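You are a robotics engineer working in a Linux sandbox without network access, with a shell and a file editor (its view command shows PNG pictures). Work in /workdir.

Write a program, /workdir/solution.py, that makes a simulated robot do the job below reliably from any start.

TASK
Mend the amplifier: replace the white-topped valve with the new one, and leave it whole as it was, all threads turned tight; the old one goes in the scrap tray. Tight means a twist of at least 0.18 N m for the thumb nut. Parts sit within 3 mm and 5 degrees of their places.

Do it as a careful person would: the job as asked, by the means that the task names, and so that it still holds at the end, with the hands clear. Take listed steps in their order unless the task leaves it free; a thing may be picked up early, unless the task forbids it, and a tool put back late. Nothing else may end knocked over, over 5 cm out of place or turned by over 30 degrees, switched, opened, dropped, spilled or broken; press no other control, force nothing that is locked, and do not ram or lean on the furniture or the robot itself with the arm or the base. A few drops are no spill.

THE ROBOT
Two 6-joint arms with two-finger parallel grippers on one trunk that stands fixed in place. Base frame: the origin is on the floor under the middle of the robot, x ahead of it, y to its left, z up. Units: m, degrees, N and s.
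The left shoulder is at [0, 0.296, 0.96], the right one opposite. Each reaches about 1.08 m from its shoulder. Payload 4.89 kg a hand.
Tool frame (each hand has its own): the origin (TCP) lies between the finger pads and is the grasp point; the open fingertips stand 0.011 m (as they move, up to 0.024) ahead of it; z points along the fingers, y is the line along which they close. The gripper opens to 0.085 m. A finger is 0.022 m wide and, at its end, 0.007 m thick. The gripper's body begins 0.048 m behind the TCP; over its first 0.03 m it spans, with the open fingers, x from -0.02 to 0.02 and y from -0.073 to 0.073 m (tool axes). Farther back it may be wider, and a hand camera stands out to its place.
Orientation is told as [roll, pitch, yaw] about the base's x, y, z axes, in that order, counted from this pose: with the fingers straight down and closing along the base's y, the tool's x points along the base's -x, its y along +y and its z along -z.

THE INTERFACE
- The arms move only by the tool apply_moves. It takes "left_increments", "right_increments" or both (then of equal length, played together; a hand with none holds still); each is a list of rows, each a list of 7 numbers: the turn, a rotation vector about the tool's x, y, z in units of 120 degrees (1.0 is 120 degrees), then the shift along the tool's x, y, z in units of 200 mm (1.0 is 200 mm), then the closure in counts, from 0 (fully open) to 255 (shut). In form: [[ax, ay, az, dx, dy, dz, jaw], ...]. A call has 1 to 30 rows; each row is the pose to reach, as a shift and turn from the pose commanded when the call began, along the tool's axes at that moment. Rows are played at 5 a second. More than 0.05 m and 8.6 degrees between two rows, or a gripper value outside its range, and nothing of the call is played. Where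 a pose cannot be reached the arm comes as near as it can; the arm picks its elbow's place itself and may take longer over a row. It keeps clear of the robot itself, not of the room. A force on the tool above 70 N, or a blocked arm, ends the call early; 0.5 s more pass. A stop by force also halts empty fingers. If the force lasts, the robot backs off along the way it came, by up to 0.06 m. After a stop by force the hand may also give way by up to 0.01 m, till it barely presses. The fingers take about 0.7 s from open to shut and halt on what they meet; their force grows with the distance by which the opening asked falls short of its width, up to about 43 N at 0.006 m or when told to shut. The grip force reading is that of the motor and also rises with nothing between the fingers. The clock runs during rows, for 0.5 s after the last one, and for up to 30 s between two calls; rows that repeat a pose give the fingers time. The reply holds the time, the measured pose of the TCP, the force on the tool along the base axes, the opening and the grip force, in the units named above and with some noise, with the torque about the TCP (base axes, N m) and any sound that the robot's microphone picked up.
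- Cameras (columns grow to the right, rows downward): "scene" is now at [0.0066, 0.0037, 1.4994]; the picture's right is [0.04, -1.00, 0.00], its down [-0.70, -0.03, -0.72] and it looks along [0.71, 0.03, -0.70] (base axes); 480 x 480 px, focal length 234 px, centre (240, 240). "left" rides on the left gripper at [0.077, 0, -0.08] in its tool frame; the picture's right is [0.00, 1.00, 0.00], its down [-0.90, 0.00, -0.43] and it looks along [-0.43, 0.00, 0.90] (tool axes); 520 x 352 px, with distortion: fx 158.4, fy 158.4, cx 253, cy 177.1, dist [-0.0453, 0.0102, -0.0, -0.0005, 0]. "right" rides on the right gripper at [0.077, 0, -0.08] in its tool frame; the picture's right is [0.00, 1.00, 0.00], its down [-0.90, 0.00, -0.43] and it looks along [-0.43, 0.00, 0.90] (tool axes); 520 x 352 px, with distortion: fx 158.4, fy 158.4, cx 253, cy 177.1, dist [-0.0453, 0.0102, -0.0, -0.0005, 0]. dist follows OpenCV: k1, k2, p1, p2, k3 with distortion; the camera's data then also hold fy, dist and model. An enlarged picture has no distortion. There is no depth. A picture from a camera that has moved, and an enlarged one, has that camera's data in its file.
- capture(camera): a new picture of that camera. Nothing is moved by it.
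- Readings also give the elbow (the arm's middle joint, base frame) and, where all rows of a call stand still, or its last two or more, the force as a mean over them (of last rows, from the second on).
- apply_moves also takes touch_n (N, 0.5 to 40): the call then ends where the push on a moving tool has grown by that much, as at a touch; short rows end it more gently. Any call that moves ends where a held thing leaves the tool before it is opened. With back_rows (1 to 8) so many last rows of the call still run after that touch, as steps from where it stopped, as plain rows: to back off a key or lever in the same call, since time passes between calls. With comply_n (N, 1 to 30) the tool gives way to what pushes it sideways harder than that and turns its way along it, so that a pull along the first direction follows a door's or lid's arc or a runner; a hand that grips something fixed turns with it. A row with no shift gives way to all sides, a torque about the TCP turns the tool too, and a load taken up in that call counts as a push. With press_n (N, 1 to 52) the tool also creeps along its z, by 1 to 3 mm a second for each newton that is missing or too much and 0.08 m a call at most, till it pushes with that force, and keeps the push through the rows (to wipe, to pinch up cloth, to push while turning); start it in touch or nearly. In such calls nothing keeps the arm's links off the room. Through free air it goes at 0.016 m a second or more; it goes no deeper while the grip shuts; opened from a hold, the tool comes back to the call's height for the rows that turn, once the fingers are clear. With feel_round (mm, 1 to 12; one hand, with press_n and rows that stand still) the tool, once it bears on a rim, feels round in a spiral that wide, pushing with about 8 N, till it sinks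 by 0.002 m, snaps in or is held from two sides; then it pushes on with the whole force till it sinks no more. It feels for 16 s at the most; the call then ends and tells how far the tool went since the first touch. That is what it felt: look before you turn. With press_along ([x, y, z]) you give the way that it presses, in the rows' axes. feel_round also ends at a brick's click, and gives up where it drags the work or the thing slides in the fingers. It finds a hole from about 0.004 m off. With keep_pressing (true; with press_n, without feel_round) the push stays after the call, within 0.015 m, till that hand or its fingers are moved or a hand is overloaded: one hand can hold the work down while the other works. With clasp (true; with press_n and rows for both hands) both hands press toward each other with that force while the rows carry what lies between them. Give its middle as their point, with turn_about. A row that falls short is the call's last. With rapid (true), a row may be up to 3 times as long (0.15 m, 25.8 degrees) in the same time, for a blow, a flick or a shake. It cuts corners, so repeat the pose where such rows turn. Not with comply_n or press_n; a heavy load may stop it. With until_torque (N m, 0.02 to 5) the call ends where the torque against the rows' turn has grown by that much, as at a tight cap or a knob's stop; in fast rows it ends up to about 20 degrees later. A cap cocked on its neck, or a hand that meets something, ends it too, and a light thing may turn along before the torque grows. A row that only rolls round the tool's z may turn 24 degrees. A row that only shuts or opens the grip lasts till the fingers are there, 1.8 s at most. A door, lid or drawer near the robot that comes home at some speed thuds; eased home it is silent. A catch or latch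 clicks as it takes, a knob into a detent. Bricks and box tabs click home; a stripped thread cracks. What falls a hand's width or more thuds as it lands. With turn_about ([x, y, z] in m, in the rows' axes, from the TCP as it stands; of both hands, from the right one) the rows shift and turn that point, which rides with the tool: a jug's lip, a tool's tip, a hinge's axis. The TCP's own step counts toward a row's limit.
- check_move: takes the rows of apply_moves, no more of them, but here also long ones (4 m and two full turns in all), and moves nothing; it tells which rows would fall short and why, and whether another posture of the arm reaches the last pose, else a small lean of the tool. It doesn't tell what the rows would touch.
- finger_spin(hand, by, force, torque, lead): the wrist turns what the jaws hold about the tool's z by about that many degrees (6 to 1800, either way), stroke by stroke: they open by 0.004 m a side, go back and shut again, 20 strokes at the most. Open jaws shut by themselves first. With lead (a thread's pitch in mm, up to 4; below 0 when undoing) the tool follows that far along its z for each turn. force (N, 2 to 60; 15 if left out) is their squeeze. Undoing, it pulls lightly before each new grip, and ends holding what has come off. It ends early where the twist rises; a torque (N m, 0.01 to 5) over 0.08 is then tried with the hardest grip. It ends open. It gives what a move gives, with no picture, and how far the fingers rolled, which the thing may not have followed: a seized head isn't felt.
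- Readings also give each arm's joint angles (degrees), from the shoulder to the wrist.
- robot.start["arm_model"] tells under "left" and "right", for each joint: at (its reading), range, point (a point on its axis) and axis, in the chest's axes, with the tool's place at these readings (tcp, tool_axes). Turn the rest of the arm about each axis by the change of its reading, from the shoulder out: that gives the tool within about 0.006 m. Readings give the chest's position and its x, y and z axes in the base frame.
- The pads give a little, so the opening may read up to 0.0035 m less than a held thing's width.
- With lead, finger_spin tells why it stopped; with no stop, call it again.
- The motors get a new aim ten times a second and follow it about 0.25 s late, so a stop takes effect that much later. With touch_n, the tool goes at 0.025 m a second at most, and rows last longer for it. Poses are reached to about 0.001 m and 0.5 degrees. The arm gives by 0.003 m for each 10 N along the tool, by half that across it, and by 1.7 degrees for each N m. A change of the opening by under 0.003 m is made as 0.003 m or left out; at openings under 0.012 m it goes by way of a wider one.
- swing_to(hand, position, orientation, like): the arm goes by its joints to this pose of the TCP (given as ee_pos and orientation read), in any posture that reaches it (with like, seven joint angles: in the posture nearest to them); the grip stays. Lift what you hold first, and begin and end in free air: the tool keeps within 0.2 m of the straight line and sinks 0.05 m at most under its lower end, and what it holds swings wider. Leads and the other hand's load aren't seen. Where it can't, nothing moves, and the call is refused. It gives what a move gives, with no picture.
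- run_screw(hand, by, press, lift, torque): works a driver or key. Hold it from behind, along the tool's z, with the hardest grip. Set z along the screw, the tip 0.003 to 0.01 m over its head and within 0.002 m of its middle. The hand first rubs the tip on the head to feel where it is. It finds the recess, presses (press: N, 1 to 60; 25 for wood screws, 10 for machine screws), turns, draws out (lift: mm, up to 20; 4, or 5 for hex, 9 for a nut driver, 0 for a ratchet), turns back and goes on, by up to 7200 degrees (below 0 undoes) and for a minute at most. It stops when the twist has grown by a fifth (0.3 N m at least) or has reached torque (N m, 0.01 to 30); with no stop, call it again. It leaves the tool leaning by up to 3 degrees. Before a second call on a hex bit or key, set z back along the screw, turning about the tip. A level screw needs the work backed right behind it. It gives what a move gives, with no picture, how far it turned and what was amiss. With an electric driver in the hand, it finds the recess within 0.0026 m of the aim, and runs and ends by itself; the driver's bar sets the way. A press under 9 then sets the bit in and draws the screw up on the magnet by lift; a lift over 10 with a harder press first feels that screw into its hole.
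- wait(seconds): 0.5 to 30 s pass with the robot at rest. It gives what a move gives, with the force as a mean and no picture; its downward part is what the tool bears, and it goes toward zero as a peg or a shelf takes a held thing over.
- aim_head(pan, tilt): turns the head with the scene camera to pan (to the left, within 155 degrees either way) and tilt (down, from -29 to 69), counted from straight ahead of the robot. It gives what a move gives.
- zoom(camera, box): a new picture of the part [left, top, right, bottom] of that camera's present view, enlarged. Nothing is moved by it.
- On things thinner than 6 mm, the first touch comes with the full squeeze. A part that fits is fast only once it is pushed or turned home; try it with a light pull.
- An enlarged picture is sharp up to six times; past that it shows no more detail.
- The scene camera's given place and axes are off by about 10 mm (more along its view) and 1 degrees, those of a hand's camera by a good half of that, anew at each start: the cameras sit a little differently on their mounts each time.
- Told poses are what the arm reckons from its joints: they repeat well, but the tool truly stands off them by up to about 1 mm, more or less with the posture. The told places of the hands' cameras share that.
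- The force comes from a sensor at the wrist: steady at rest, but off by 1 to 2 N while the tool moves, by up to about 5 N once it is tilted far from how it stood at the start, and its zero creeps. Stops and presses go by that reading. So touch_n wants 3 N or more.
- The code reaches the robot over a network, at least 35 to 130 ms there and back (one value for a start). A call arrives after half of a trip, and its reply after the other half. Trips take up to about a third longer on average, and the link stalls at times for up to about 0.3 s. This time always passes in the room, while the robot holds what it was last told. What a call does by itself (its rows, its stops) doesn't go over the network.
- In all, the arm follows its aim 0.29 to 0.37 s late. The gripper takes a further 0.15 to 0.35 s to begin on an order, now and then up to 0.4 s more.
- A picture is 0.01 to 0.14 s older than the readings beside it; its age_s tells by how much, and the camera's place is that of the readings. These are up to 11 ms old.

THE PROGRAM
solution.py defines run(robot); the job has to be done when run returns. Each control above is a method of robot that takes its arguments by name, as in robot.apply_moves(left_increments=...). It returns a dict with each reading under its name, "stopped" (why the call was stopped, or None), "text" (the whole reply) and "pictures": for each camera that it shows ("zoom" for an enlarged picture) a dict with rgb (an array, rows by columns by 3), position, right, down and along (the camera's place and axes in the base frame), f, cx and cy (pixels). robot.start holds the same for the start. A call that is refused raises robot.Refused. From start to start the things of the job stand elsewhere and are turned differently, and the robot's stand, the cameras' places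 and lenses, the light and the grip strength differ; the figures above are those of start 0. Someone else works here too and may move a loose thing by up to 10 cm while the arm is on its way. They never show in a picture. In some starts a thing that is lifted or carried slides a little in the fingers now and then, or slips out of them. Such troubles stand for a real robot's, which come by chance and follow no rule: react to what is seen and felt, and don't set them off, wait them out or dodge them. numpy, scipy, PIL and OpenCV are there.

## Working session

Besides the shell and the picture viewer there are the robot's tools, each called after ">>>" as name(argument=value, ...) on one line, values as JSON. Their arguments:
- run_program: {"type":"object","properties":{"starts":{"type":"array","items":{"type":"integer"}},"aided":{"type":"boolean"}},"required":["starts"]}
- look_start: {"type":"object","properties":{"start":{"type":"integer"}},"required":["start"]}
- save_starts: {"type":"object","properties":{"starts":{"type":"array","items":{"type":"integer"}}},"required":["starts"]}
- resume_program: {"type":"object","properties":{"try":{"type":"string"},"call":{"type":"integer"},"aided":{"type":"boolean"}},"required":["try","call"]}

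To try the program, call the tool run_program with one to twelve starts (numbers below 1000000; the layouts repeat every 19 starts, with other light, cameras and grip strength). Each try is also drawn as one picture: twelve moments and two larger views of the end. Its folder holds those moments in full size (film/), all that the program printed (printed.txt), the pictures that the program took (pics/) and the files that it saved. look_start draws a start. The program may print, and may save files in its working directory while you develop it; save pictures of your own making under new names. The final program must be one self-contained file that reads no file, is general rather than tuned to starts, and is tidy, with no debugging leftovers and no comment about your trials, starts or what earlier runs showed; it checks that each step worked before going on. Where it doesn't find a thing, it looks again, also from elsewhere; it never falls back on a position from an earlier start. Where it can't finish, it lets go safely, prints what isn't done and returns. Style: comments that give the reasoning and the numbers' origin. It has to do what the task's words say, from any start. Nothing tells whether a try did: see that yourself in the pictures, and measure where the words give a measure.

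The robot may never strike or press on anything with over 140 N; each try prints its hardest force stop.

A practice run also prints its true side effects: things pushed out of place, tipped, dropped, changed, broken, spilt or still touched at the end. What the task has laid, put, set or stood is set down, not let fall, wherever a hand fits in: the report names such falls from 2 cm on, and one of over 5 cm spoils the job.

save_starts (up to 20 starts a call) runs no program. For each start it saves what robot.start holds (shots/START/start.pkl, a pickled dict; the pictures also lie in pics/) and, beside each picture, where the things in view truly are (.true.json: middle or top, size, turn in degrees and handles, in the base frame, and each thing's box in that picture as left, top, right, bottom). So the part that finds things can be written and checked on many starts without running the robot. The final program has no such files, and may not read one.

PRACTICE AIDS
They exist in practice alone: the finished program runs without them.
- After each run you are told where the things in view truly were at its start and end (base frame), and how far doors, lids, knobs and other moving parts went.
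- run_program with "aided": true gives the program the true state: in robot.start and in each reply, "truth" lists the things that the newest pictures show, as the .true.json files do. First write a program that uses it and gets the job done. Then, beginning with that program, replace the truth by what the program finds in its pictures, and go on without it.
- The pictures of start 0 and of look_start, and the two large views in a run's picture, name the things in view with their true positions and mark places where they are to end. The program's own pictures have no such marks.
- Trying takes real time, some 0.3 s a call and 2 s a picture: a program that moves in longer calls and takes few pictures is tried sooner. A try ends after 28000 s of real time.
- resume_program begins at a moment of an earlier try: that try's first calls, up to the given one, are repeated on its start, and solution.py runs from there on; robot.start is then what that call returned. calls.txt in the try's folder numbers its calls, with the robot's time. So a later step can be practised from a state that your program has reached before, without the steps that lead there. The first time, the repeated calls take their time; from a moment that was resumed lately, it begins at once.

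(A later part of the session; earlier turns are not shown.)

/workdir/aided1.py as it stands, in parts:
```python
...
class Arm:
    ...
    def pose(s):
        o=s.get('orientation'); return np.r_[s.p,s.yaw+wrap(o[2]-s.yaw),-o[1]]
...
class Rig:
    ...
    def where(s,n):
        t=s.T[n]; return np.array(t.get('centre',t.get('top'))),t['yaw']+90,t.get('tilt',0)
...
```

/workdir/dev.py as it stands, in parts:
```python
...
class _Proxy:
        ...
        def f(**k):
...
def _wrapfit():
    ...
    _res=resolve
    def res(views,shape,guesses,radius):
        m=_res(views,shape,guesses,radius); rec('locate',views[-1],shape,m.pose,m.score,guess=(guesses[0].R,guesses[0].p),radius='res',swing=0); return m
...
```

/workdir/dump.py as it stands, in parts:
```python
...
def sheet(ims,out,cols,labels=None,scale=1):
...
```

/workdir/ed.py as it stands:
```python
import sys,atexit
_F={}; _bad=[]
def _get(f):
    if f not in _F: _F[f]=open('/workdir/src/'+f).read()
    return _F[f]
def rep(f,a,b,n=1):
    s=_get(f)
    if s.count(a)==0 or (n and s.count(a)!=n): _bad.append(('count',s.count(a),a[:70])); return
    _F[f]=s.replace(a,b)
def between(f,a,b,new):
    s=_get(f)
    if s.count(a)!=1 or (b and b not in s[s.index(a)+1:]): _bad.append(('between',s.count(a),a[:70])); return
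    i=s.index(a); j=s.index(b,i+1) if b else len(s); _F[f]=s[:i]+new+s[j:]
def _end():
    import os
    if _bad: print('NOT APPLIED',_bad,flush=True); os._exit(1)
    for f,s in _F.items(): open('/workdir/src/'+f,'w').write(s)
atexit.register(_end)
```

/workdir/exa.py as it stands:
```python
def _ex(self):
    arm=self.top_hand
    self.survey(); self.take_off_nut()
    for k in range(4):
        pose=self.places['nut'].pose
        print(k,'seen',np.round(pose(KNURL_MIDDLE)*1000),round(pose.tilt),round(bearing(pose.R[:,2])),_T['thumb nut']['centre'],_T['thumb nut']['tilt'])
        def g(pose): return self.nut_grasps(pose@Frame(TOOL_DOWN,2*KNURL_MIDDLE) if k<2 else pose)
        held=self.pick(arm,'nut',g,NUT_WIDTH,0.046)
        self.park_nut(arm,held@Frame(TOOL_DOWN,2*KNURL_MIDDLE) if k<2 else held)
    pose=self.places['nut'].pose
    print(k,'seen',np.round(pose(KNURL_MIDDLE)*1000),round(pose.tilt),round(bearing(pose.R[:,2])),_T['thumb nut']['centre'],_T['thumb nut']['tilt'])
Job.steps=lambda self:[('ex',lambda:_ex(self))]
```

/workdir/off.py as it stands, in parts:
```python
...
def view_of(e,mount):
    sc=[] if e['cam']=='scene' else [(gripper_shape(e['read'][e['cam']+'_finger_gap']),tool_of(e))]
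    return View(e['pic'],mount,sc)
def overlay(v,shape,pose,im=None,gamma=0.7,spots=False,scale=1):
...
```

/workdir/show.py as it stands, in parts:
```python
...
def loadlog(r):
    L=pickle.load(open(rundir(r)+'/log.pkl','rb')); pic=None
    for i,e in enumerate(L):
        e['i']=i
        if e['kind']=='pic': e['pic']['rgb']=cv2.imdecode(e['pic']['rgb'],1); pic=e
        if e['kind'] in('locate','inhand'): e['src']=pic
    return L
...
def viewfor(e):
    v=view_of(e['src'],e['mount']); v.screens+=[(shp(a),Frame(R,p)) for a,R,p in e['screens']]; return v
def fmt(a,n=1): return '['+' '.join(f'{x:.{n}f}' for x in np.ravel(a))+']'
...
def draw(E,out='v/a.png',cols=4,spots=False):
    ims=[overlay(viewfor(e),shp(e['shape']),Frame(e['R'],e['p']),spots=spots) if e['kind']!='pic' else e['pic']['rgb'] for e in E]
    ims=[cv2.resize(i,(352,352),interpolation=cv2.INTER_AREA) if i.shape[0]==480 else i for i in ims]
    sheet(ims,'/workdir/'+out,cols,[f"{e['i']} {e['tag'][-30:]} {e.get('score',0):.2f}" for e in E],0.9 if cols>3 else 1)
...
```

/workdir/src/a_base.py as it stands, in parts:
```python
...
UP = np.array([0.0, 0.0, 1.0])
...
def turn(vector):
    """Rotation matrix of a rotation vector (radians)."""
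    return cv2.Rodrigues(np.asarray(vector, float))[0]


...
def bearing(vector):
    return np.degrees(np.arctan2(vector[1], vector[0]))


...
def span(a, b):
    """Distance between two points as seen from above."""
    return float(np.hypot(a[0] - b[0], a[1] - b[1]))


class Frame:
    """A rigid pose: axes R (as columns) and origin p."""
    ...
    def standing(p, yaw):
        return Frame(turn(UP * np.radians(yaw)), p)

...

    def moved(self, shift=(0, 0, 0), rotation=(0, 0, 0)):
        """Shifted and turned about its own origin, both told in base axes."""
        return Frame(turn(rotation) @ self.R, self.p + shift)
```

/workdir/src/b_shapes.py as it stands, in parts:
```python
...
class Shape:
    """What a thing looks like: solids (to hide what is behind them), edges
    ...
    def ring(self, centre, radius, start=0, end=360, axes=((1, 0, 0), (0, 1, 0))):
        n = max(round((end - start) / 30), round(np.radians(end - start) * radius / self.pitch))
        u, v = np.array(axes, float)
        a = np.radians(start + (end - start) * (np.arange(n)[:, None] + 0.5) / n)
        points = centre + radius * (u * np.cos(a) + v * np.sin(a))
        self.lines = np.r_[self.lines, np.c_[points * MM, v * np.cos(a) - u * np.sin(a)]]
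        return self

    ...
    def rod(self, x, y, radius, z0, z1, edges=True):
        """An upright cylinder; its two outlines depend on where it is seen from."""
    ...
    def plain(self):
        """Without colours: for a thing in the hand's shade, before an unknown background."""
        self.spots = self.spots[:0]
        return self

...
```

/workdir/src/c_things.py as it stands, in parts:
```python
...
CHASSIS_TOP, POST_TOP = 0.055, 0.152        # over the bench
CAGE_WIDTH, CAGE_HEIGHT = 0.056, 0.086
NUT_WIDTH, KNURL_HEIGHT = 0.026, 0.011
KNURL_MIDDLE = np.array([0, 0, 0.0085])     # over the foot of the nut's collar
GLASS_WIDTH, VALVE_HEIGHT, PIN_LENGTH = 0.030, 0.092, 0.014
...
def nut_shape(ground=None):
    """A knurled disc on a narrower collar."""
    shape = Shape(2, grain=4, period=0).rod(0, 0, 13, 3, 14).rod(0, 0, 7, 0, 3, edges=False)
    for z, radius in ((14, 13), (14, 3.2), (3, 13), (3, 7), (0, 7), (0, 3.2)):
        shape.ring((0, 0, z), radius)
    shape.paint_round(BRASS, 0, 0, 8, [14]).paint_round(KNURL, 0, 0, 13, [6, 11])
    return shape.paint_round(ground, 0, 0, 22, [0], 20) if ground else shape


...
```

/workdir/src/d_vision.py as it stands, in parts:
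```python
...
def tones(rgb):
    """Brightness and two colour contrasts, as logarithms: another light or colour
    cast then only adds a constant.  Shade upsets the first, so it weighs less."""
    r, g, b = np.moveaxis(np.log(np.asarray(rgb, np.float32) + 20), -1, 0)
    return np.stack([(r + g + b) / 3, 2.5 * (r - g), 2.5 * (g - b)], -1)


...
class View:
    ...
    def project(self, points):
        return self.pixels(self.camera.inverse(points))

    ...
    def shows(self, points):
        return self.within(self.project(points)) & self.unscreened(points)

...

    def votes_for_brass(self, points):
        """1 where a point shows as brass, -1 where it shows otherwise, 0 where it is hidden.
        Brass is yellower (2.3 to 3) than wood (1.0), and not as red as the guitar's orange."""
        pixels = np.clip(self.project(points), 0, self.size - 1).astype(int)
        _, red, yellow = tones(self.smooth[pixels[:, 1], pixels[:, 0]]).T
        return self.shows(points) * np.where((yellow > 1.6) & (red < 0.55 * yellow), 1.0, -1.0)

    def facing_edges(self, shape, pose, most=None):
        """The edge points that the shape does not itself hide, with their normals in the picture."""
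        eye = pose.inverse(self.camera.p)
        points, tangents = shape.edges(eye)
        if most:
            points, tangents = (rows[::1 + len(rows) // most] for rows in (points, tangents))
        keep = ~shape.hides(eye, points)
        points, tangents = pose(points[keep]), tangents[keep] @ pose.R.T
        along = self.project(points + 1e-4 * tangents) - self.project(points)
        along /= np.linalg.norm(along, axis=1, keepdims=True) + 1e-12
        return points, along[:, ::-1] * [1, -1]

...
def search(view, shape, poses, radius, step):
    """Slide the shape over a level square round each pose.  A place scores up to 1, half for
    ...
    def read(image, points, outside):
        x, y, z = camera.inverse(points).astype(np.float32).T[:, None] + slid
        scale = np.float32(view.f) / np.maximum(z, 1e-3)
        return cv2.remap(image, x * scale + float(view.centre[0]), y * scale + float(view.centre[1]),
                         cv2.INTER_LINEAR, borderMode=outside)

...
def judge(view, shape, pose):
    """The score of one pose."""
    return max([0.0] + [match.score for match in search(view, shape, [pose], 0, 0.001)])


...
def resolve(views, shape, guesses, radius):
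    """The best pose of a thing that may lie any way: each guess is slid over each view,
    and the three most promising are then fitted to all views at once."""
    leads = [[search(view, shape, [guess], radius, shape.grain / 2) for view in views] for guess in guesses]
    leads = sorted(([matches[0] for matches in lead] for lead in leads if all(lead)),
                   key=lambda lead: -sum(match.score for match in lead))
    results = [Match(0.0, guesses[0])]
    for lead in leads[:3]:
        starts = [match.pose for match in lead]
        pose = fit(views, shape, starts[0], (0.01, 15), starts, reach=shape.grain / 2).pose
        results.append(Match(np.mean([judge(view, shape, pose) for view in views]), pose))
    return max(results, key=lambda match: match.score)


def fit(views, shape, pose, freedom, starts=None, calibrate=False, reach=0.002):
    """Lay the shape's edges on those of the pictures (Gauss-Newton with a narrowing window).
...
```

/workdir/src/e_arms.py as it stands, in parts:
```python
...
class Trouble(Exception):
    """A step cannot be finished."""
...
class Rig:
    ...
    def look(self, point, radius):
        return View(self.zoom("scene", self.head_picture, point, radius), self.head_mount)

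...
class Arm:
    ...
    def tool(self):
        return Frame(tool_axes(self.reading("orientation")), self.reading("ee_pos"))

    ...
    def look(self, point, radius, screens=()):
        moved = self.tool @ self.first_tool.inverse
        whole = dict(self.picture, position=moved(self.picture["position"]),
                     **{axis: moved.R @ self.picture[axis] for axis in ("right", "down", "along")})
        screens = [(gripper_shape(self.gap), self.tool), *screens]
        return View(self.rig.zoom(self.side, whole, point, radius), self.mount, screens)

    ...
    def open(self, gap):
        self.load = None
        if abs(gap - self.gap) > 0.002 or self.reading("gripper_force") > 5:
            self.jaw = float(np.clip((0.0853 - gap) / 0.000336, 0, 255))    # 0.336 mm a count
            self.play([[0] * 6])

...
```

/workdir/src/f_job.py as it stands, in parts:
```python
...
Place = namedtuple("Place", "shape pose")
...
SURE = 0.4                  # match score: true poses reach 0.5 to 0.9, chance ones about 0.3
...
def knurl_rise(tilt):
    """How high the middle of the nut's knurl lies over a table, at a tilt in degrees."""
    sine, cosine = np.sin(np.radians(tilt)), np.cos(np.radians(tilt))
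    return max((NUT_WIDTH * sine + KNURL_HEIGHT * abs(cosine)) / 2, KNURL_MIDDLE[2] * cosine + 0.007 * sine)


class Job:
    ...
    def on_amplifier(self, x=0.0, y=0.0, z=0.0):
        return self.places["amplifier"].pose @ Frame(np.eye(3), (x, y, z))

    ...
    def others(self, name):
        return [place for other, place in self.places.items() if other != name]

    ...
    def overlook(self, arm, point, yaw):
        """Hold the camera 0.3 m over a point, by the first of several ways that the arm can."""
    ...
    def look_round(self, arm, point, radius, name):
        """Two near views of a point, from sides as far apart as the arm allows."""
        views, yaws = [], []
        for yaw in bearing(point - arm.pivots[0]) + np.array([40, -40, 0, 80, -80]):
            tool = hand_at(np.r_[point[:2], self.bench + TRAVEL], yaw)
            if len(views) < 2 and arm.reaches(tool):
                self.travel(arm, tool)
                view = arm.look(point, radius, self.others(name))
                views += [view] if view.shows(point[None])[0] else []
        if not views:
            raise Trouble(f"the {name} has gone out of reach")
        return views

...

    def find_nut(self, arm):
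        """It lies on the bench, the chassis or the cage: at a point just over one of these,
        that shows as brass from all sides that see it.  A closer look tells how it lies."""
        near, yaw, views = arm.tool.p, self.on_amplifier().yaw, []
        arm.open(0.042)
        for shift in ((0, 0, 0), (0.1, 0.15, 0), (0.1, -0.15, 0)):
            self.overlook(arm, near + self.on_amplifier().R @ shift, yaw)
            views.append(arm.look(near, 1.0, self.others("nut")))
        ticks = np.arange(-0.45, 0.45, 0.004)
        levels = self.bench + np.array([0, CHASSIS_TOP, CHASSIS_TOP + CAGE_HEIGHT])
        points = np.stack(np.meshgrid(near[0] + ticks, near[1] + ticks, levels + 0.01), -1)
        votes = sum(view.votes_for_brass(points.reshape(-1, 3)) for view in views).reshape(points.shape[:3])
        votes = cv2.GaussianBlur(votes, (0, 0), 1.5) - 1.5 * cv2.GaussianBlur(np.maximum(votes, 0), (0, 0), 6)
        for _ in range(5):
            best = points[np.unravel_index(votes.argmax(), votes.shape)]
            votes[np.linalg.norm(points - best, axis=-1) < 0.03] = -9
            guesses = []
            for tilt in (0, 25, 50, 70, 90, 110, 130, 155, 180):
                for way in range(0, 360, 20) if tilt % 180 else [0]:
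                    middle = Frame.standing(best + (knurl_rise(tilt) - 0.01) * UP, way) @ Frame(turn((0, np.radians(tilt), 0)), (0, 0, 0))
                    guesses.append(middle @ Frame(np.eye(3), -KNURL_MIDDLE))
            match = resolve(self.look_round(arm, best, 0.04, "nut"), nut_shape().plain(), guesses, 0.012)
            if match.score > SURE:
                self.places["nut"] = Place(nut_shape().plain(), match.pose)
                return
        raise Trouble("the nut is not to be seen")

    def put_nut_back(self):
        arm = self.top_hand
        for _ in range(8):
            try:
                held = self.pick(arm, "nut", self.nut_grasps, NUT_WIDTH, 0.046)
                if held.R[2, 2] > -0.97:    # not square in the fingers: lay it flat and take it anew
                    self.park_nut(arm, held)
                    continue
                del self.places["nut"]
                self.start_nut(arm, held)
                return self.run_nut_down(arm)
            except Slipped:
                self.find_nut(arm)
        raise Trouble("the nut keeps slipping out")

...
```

View /workdir/v/a.png

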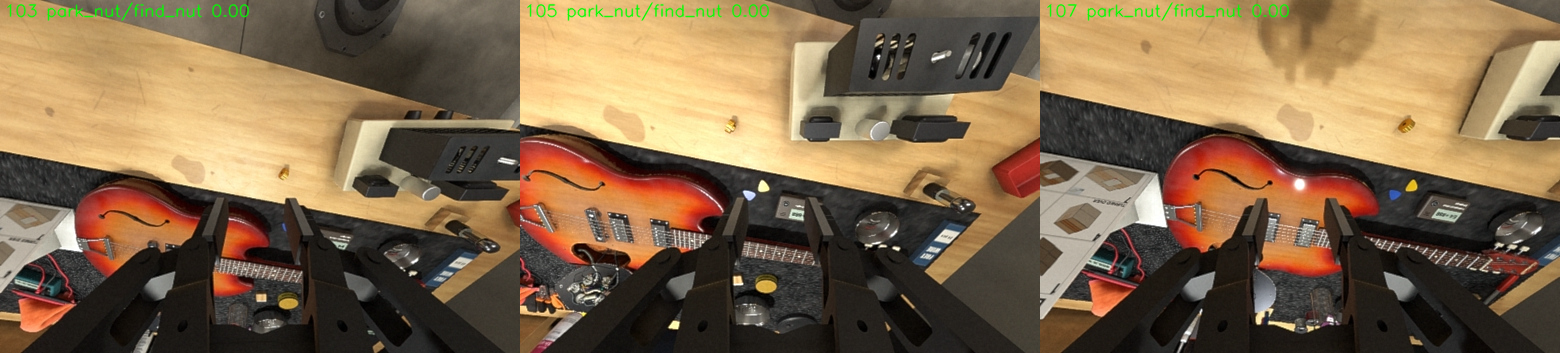

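```bash
cd /workdir && cat > t1.py <<'E'
exec(open('show.py').read().split("if __name__")[0])
A=loadlog('024_start2'); E=[e for e in A if e['kind']=='pic' and 'find_nut' in e['tag']]
mount=[e for e in A if e['kind']=='locate'][-1]['mount']
views=[view_of(e,mount) for e in E]
c=np.array(E[-1]['truth']['thumb nut']['centre'])
ims=[]
for v in views:
    u=v.project(c).astype(int); t=tones(v.smooth)
    print(np.round(t[u[1]-4:u[1]+5:2,u[0]-4:u[0]+5:2,2],1).tolist(), np.round(t[u[1]-4:u[1]+5:4,u[0]-4:u[0]+5:4,1],1).tolist(), t[u[1]-20,u[0]])
    ims.append(cv2.resize(v.rgb[u[1]-22:u[1]+22,u[0]-32:u[0]+33].astype(np.uint8),(520,352),interpolation=cv2.INTER_CUBIC))
for v in views:
    t=tones(v.smooth); ims.append(np.clip(np.stack([t[...,1]*80,t[...,2]*80,255*((t[...,2]>1.6)&(t[...,1]<0.55*t[...,2]))],-1),0,255).astype(np.uint8))
sheet(ims,'/workdir/v/a.png',3,['']*6,1)
E
python3 t1.py
```

```text
[[0.8999999761581421, 1.2999999523162842, 2.200000047683716, 2.200000047683716, 1.7999999523162842], [1.100000023841858, 2.0999999046325684, 2.4000000953674316, 2.200000047683716, 1.899999976158142], [1.399999976158142, 2.0, 1.600000023841858, 1.7999999523162842, 1.7999999523162842], [1.5, 1.5, 1.399999976158142, 1.399999976158142, 1.2999999523162842], [1.0, 1.2999999523162842, 1.2999999523162842, 1.2000000476837158, 1.0]] [[0.5, 1.0, 0.800000011920929], [0.800000011920929, 0.6000000238418579, 0.6000000238418579], [0.5, 0.4000000059604645, 0.4000000059604645]] [5.3639 0.3933 0.8321]
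[[1.2999999523162842, 1.899999976158142, 2.0999999046325684, 1.899999976158142, 1.399999976158142], [1.100000023841858, 1.399999976158142, 1.7999999523162842, 2.0, 1.399999976158142], [1.100000023841858, 1.100000023841858, 1.2999999523162842, 1.5, 1.2999999523162842], [1.100000023841858, 1.0, 1.0, 1.100000023841858, 1.0], [1.2000000476837158, 1.100000023841858, 1.100000023841858, 0.8999999761581421, 0.800000011920929]] [[0.4000000059604645, 0.6000000238418579, 0.699999988079071], [0.20000000298023224, 0.20000000298023224, 0.5], [0.4000000059604645, 0.5, 0.4000000059604645]] [5.3713 0.4569 0.8827]
[[1.7999999523162842, 2.5, 2.9000000953674316, 2.9000000953674316, 2.5999999046325684], [2.5, 2.799999952316284, 3.0, 2.700000047683716, 2.299999952316284], [2.9000000953674316, 2.799999952316284, 2.700000047683716, 2.0999999046325684, 2.0], [2.799999952316284, 2.4000000953674316, 2.0999999046325684, 2.0999999046325684, 1.7000000476837158], [2.299999952316284, 2.0999999046325684, 1.899999976158142, 1.600000023841858, 1.2999999523162842]] [[0.8999999761581421, 1.100000023841858, 0.8999999761581421], [1.100000023841858, 0.800000011920929, 0.5], [0.8999999761581421, 0.5, 0.5]] [5.2425 0.5098 1.0561]
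```

View /workdir/v/a.png

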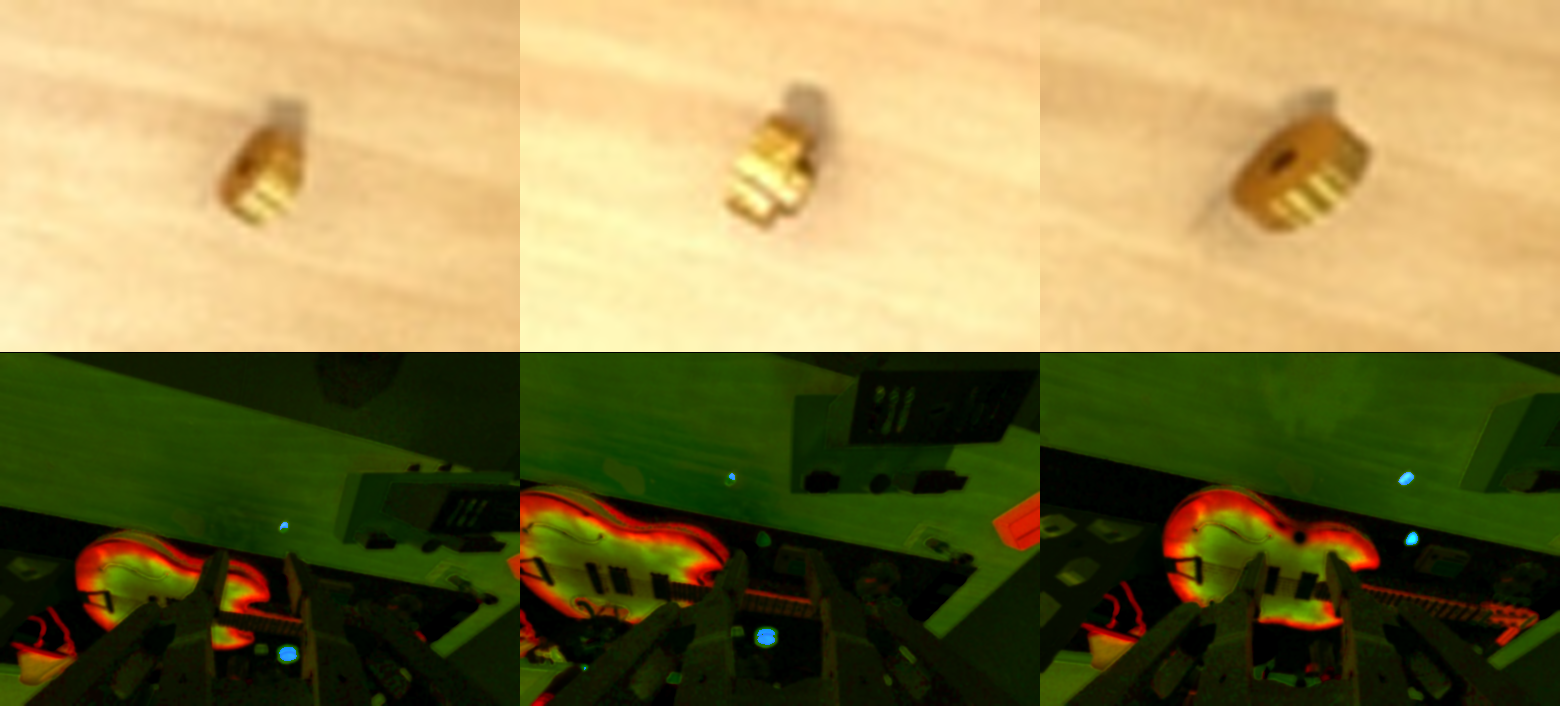

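```bash
cd /workdir && cat > p1.py <<'E'
from ed import *
between('d_vision.py','    def votes_for_brass','    def facing_edges','''    def votes_for_brass(self, points):
        """1 where a point shows next to brass, -0.5 where it does not, 0 where it is hidden.
        Brass is yellower (2 to 3) than wood (1.0) except where it gleams, and not as red as orange."""
        _, red, yellow = np.moveaxis(tones(self.smooth), -1, 0)
        brass = cv2.dilate(((yellow > 1.6) & (red < 0.55 * yellow)).astype(np.uint8), np.ones((7, 7), np.uint8))
        pixels = np.clip(self.project(points), 0, self.size - 1).astype(int)
        return self.shows(points) * np.where(brass[pixels[:, 1], pixels[:, 0]], 1.0, -0.5)

''')
rep('f_job.py','''        if not views:
            raise Trouble(f"the {name} has gone out of reach")
''','')
rep('f_job.py','''"""Two near views of a point, from sides as far apart as the arm allows."""''','''"""Up to two near views of a point, from sides as far apart as the arm allows."""''')
between('f_job.py','    def find_nut','    def put_nut_back','''    def find_nut(self, arm):
        """It lies on the bench, the chassis or the cage: at a point just over one of these that
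        shows as brass from all sides, most likely near the hand.  A closer look tells how it lies."""
        near, yaw, views = arm.tool.p, self.on_amplifier().yaw, []
        arm.open(0.042)
        for shift in ((0, 0, 0), (0.08, 0.12, 0), (0.08, -0.12, 0)):
            with suppress(Trouble):
                self.overlook(arm, near + shift, yaw)
                views.append(arm.look(near, 1.0, self.others("nut")))
        ticks = np.arange(-0.5, 0.5, 0.004)
        levels = self.bench + np.array([0, CHASSIS_TOP] + [CHASSIS_TOP + CAGE_HEIGHT] * self.caged)
        points = np.stack(np.meshgrid(near[0] + ticks, near[1] + ticks, levels + 0.01), -1)
        votes = sum((view.votes_for_brass(points.reshape(-1, 3)) for view in views), np.zeros(points.size // 3))
        votes = cv2.GaussianBlur(votes.reshape(points.shape[:3]), (0, 0), 2)
        votes = np.where(votes > 0.2, votes - 4 * np.linalg.norm((points - near)[..., :2], axis=-1), -np.inf)
        shape = nut_shape().plain()
        for _ in range(6):
            if np.isinf(votes.max()):
                break
            best = points[np.unravel_index(votes.argmax(), votes.shape)]
            votes[np.linalg.norm(points - best, axis=-1) < 0.03] = -np.inf
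            guesses = [Frame.standing(best + (knurl_rise(tilt) - 0.01) * UP, way) @ tipped(tilt, KNURL_MIDDLE)
                       for tilt in (0, 25, 50, 70, 90, 110, 130, 155, 180) for way in range(0, 360, 20 if tilt % 180 else 360)]
            match = resolve(self.look_round(arm, best, 0.045, "nut"), shape, guesses, 0.02)
            if match.score > SURE:
                self.places["nut"] = Place(shape, match.pose)
                return
        raise Trouble("the nut is not to be seen")

''')
rep('a_base.py','''    def moved(self''','''    def moved(self''')
rep('a_base.py','''        return Frame(turn(rotation) @ self.R, self.p + shift)
''','''        return Frame(turn(rotation) @ self.R, self.p + shift)


def tipped(angle, point):
    """The pose that tips a thing forward (degrees, about y) and brings its point to the origin."""
    return Frame(turn((0, np.radians(angle), 0)), (0, 0, 0)) @ Frame(np.eye(3), -point)
''')
rep('d_vision.py','''for lead in leads if all(lead))''','''for lead in leads if lead and all(lead))''')
rep('c_things.py','rod(0, 0, 7, 0, 3, edges=False)','rod(0, 0, 7.5, 0, 3, edges=False)')
rep('c_things.py','(3, 7), (0, 7),','(3, 7.5), (0, 7.5),')
rep('f_job.py','+ 0.007 * sine','+ 0.0075 * sine')
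E
python3 p1.py && python3 build.py inj.py dev.py exa.py && sed -i 's/    def res(views,shape,guesses,radius):/    def res(views,shape,guesses,radius):\n        if not views: return _res(views,shape,guesses,radius)/' dev.py && python3 build.py inj.py dev.py exa.py
```

```text
1583 lines
1584 lines
```

>>> run_program(starts=[2], aided=true)

```text
start 2: the program ran to its end; ended at 214 s after 105 calls; force stops 0; side effects: none; picture: runs/025_start2/film.png
truly, at the start (base frame, m): guitar amplifier middle [0.637, -0.14, 0.926], turned -78.0 degrees; valve cage middle [0.617, -0.145, 0.948], turned -78.0 degrees; brown output valve middle [0.626, -0.187, 0.934], turned -78.0 degrees; new valve middle [0.78, 0.091, 0.904], turned -94.0 degrees; thumb nut middle [0.617, -0.145, 0.998], turned -78.0 degrees; white-topped valve middle [0.608, -0.103, 0.937], turned -78.0 degrees; scrap top [0.677, 0.293, 0.854], turned -120.0 degrees
truly, at the end (base frame, m): guitar amplifier middle [0.637, -0.14, 0.926], turned -78.0 degrees; valve cage middle [0.617, -0.145, 0.948], turned -78.0 degrees; brown output valve middle [0.626, -0.187, 0.934], turned -78.0 degrees; new valve middle [0.78, 0.091, 0.904], turned -94.0 degrees; thumb nut middle [0.745, -0.361, 0.862], turned -22.0 degrees; white-topped valve middle [0.608, -0.103, 0.937], turned -78.0 degrees; scrap top [0.677, 0.293, 0.854], turned -120.0 degrees; tuner power key middle [0.886, -0.215, 0.875], slid to -0.0 (shut 0.0, open 0.002); guitar pick middle [0.859, -0.275, 0.857], turned -70.0 degrees; guitar pick middle [0.889, -0.306, 0.857], turned -30.0 degrees; guitar tuner middle [0.9, -0.18, 0.865], turned -90.0 degrees; electric guitar middle [1.026, -0.329, 0.883],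 turned -90.0 degrees; wire offcut middle [0.894, 0.02, 0.867], turned -90.0 degrees; wire offcut middle [0.905, 0.02, 0.867], turned -80.0 degrees; offcut dish middle [0.905, 0.02, 0.871], turned -90.0 degrees; wire offcut middle [0.916, 0.02, 0.867], turned -70.0 degrees
truly, parts that move: tuner power key slides from 0 (shut) to 2 (open) mm: -0 at the start, -0 to -0 on the way, -0 at the end
0 seen [ 745. -363.  858.] 0 0 [0.745, -0.363, 0.857] 0
Stopped, because the nut is not to be seen. Not done: ex.
time 213.8
```

```bash
cd /workdir && python3 show.py 025_start2 see 100 400 | cut -c1-190; cat > t1.py <<'E'
exec(open('show.py').read().split("if __name__")[0])
A=loadlog('025_start2'); E=[e for e in A if e['kind']=='pic' and 'look_round' in e['tag']]
R=[e for e in A if e['kind']=='locate' and e['radius']=='res']
draw(E[:4]+R[:2],cols=3); print(E[-1]['truth']['thumb nut'],[e['i'] for e in E])
E
python3 t1.py
```

```text
112 191.8 park_nut/find_nut LOC r rres s=0.10 d[6.8 -5.3 -22.6] 99.9 tilt19.9 thumb nu err[0.7 -2.6 -35.5] 31.9 tt90
117 199.2 park_nut/find_nut LOC r rres s=0.22 d[6.7 -1.8 -11.6] 159.9 tilt17.0 thumb nu err[120.6 84.9 -24.5] 91.9 tt90
122 206.0 park_nut/find_nut LOC r rres s=0.00 d[0.0 0.0 0.0] 0.0 tilt0.0 thumb nu err[81.9 30.7 42.1] -68.0 tt90
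127 213.8 park_nut/find_nut LOC r rres s=0.23 d[26.8 5.6 -50.3] 140.9 tilt20.7 thumb nu err[116.7 84.3 -8.2] 72.9 tt90
{'name': 'thumb nut', 'centre': [0.745, -0.361, 0.862], 'size': [0.026, 0.026, 0.014], 'yaw': -22.0, 'tilt': 90, 'foot_top_z': [0.845, 0.879]} [109, 111, 114, 116, 119, 121, 124, 126]
```

View /workdir/v/a.png

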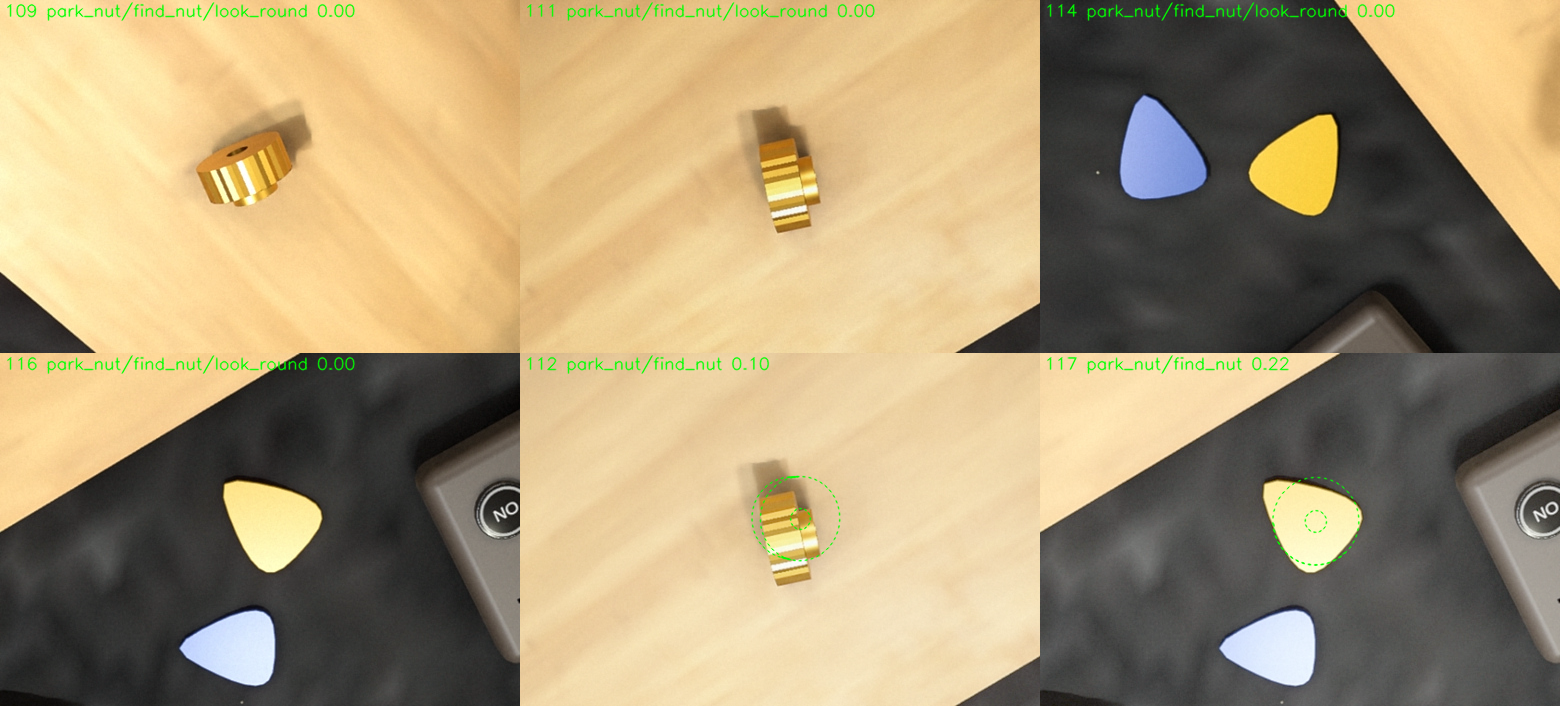

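```bash
cd /workdir && cat > t1.py <<'E'
exec(open('show.py').read().split("if __name__")[0])
A=loadlog('025_start2'); mount=[e for e in A if e['kind']=='locate'][-1]['mount']
views=[view_of(A[i],mount) for i in(109,111)]
def nut(r,h,R=13):
    shape = Shape(2, grain=4, period=0).rod(0, 0, R, h, 14).rod(0, 0, r, 0, h, edges=False)
    for z, radius in ((14, R), (14, 3.2), (h, R), (h, r), (0, r), (0, 3.2)): shape.ring((0, 0, z), radius)
    return shape
ims=[]
for way in(-112,68):
    g=Frame.standing([.745,-.361,.863],way)@tipped(90,np.array([0,0,.007]))
    s=nut(7,4); m=search(views[1],s,[g],0.005,0.001)[0]
    p=fit(views,s,m.pose,(0.005,10)).pose; print(way,m.score,[judge(v,s,p) for v in views],p(np.array([0,0,.007])),p.tilt,bearing(p.R[:,2]))
    if way==-112:
        for r,h in((6,4),(6.5,4),(7,4),(7.5,4),(7,3),(7,3.5),(7,4.5),(7,5)):
            s2=nut(r,h); p2=fit(views,s2,p,(0.005,10)).pose; print(r,h,fmt([judge(v,s2,p2) for v in views],2))
    ims+=[overlay(v,s,p,scale=3)[350:750,560:1000] for v in views]
sheet(ims,'/workdir/v/a.png',4,['']*6,1)
E
python3 t1.py
```

```text
-112 0.23182767629623413 [0.42854562401771545, 0.2075587511062622] [ 0.7438 -0.3613  0.8608] 89.4023739973243 -112.54320598851915
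6 4 [0.40 0.22]
6.5 4 [0.42 0.22]
7 4 [0.43 0.21]
7.5 4 [0.43 0.21]
7 3 [0.36 0.16]
7 3.5 [0.40 0.21]
7 4.5 [0.40 0.18]
7 5 [0.35 0.08]
68 0.10289540886878967 [0.2519446015357971, 0.10139095783233643] [ 0.7422 -0.365   0.861 ] 90.97004428022603 67.1716633815606
```

View /workdir/v/a.png

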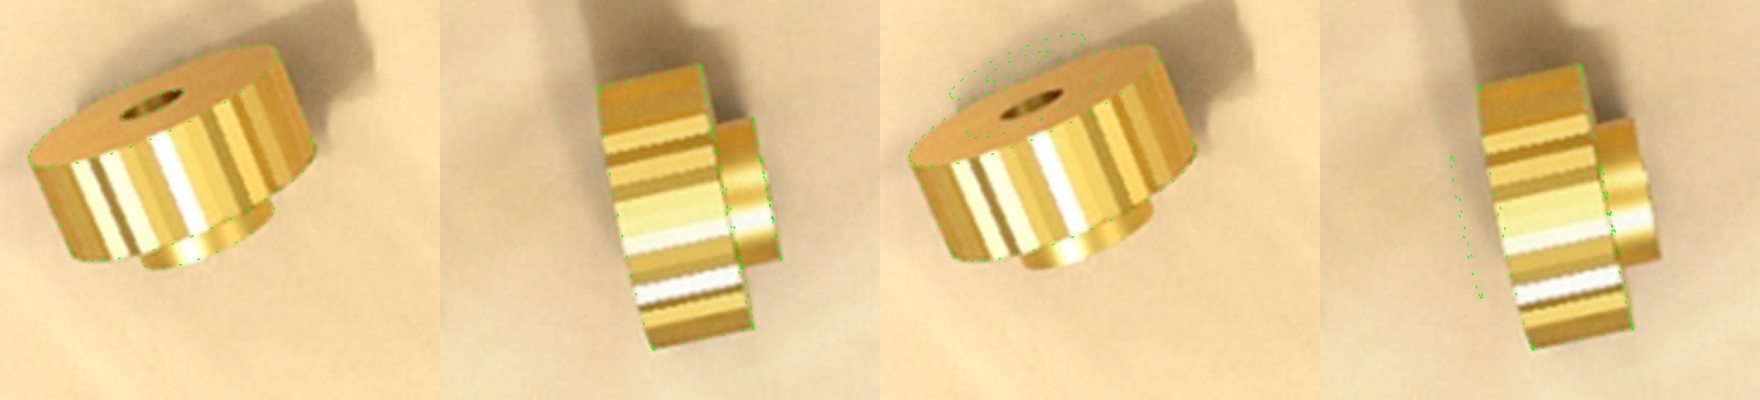

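```bash
cd /workdir && cat > p1.py <<'E'
from ed import *
rep('c_things.py','rod(0, 0, 13, 3, 14).rod(0, 0, 7.5, 0, 3, edges=False)','rod(0, 0, 13, 4, 14).rod(0, 0, 7, 0, 4)')
rep('c_things.py','(3, 13), (3, 7.5), (0, 7.5),','(4, 13), (4, 7), (0, 7),')
rep('c_things.py','KNURL, 0, 0, 13, [6, 11]','KNURL, 0, 0, 13, [7, 11]')
rep('c_things.py','0.026, 0.011\n','0.026, 0.010\n')
rep('c_things.py','[0, 0, 0.0085]','[0, 0, 0.009]')
rep('f_job.py','+ 0.0075 * sine','+ 0.007 * sine')
E
python3 p1.py; cat > t1.py <<'E'
exec(open('show.py').read().split("if __name__")[0])
A=loadlog('025_start2'); mount=[e for e in A if e['kind']=='locate'][-1]['mount']
shape=nut_shape().plain()
for ii,k in(((109,111),112),((114,116),117)):
    views=[view_of(A[i],mount) for i in ii]; best=A[k]['guess'][1]+0.01*UP
    guesses = [Frame.standing(best + (knurl_rise(tilt) - 0.01) * UP, way) @ tipped(tilt, KNURL_MIDDLE)
                       for tilt in (0, 25, 50, 70, 90, 110, 130, 155, 180) for way in range(0, 360, 20 if tilt % 180 else 360)]
    for step in(0.002,0.001):
        t0=time.time()
        leads=[[search(v,shape,[g],0.02,step)[0] for v in views] for g in guesses]
        leads.sort(key=lambda l:-sum(m.score for m in l)+20*span(l[0].pose.p,l[1].pose.p))
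        print(step,time.time()-t0); t0=time.time()
        res=[]
        for n,l in enumerate(leads[:25]):
            st=[m.pose for m in l]; f=fit(views,shape,st[0],(0.005,15),st)
            res.append((f.quality,np.mean([judge(v,shape,f.pose) for v in views]),n,np.mean([m.score for m in l]),f.pose.tilt,bearing(f.pose.R[:,2]),f.pose(KNURL_MIDDLE)[2]*1000))
        for r in sorted(res)[::-1][:7]: print(fmt(r,2))
        print(time.time()-t0)
E
python3 t1.py
```

```text
0.002 0.7563204765319824
[0.47 0.13 12.00 0.19 19.88 131.34 831.96]
[0.46 0.04 23.00 0.18 51.70 -127.52 844.56]
[0.44 0.04 11.00 0.12 78.01 95.92 865.47]
[0.44 0.12 0.00 0.20 30.59 118.04 836.83]
[0.44 0.00 5.00 0.18 120.05 -67.65 859.88]
[0.44 0.05 2.00 0.19 143.34 -82.14 844.05]
[0.43 0.11 1.00 0.18 44.95 113.60 841.41]
0.6174271106719971
0.001 1.7300684452056885
[0.46 0.05 6.00 0.17 52.72 -129.19 844.46]
[0.45 0.10 1.00 0.16 106.27 165.72 867.56]
[0.45 0.06 4.00 0.11 143.72 -102.85 861.19]
[0.44 0.04 11.00 0.16 36.58 -143.00 844.51]
[0.43 0.11 17.00 0.08 119.37 -37.43 851.60]
[0.43 0.08 3.00 0.11 106.02 130.22 857.97]
[0.43 0.06 12.00 0.09 109.28 -42.67 852.89]
0.9739739894866943
0.002 0.944007396697998
[0.34 0.28 14.00 0.32 18.32 -125.03 846.02]
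[0.34 0.26 19.00 0.32 26.17 -143.24 853.33]
[0.30 0.25 9.00 0.37 15.80 30.99 844.84]
[0.30 0.28 15.00 0.32 20.74 -132.77 849.27]
[0.30 0.25 10.00 0.34 15.40 30.82 844.91]
[0.30 0.25 8.00 0.37 16.84 33.14 844.97]
[0.30 0.25 11.00 0.35 17.34 33.30 844.97]
0.8403513431549072
0.001 1.838101863861084
[0.34 0.28 17.00 0.21 19.88 -126.42 845.87]
[0.33 0.27 9.00 0.23 26.28 -137.38 848.82]
[0.31 0.27 5.00 0.25 34.01 -149.25 854.46]
[0.31 0.19 13.00 0.20 31.03 -93.61 851.70]
[0.31 0.27 21.00 0.20 37.18 25.80 850.09]
[0.30 0.26 22.00 0.21 17.85 33.69 845.48]
[0.30 0.25 19.00 0.23 15.30 30.90 844.91]
0.7974543571472168
```

```bash
cd /workdir && cat > t1.py <<'E'
exec(open('show.py').read().split("if __name__")[0])
import copy
def brass_view(v):
    t=tones(v.smooth); B=t[...,2]-t[...,1]
    m=np.clip((B-0.65)/0.25,0,1)*(t[...,1]<0.6*t[...,2])
    m=cv2.morphologyEx(m.astype(np.float32),cv2.MORPH_CLOSE,cv2.getStructuringElement(cv2.MORPH_ELLIPSE,(11,11)))
    w=copy.copy(v); w.rgb=np.repeat(60+120*m[...,None],3,-1); w.smooth=cv2.GaussianBlur(w.rgb,(0,0),1); w.maps={}; return w
A=loadlog('025_start2'); mount=[e for e in A if e['kind']=='locate'][-1]['mount']
shape=nut_shape().plain(); ims=[]
for ii,k in(((109,111),112),((114,116),117)):
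    views=[view_of(A[i],mount) for i in ii]; best=A[k]['guess'][1]+0.01*UP; W=[brass_view(v) for v in views]; ims+=[w.rgb.astype(np.uint8) for w in W]
    guesses = [Frame.standing(best + (knurl_rise(tilt) - 0.01) * UP, way) @ tipped(tilt, KNURL_MIDDLE)
                       for tilt in (0, 25, 50, 70, 90, 110, 130, 155, 180) for way in range(0, 360, 20 if tilt % 180 else 360)]
    for step in(0.002,):
        leads=[[search(v,shape,[g],0.02,step)[0] for v in W] for g in guesses]
        leads.sort(key=lambda l:-sum(m.score for m in l)+20*span(l[0].pose.p,l[1].pose.p))
        res=[]
        for n,l in enumerate(leads[:12]):
            st=[m.pose for m in l]; f=fit(W,shape,st[0],(0.005,15),st);f=fit(views,shape,f.pose,(0.002,5),reach=0.0006)
            res.append((np.mean([judge(v,shape,f.pose) for v in W]),np.mean([judge(v,shape,f.pose) for v in views]),f.quality,n,np.mean([m.score for m in l]),f.pose.tilt,bearing(f.pose.R[:,2]),f.pose(KNURL_MIDDLE)[2]*1000))
        for r in sorted(res)[::-1][:7]: print(fmt(r,2))
for r in('019_start3','019_start9','016_start12','015_start4','016_start6','016_start8','015_start1','016_start5'):
    A=loadlog(r); e=[e for e in A if e['kind']=='locate' and len(e['shape']['solids'])<=2 and e['src']['cam']!='scene']
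    if not e: continue
    v=viewfor(e[-1]); ims+=[v.rgb.astype(np.uint8),brass_view(v).rgb.astype(np.uint8)]
sheet([cv2.resize(i,None,fx=.55,fy=.55,interpolation=cv2.INTER_AREA) for i in ims],'/workdir/v/a.png',4,['']*60,1)
E
python3 t1.py
```

```text
[0.33 0.34 0.82 3.00 0.22 89.55 -112.59 860.86]
[0.32 0.33 0.82 7.00 0.20 89.51 -112.50 860.79]
[0.14 0.14 0.40 11.00 0.21 34.95 87.02 861.47]
[0.14 0.14 0.41 4.00 0.22 35.50 88.21 861.97]
[0.12 0.09 0.40 6.00 0.21 52.52 -121.51 856.56]
[0.11 0.09 0.38 1.00 0.25 9.74 141.22 859.82]
[0.11 0.08 0.36 0.00 0.27 11.43 146.33 859.81]
[0.11 0.26 0.33 2.00 0.18 9.58 40.19 849.30]
[0.11 0.26 0.30 6.00 0.17 24.86 28.02 846.35]
[0.10 0.26 0.30 10.00 0.18 21.88 32.69 845.60]
[0.09 0.26 0.33 11.00 0.15 38.45 162.87 850.22]
[0.07 0.24 0.29 4.00 0.20 14.78 30.34 844.02]
[0.07 0.23 0.28 7.00 0.19 13.76 27.69 843.90]
[0.05 0.20 0.31 9.00 0.18 11.43 -107.34 844.06]
```

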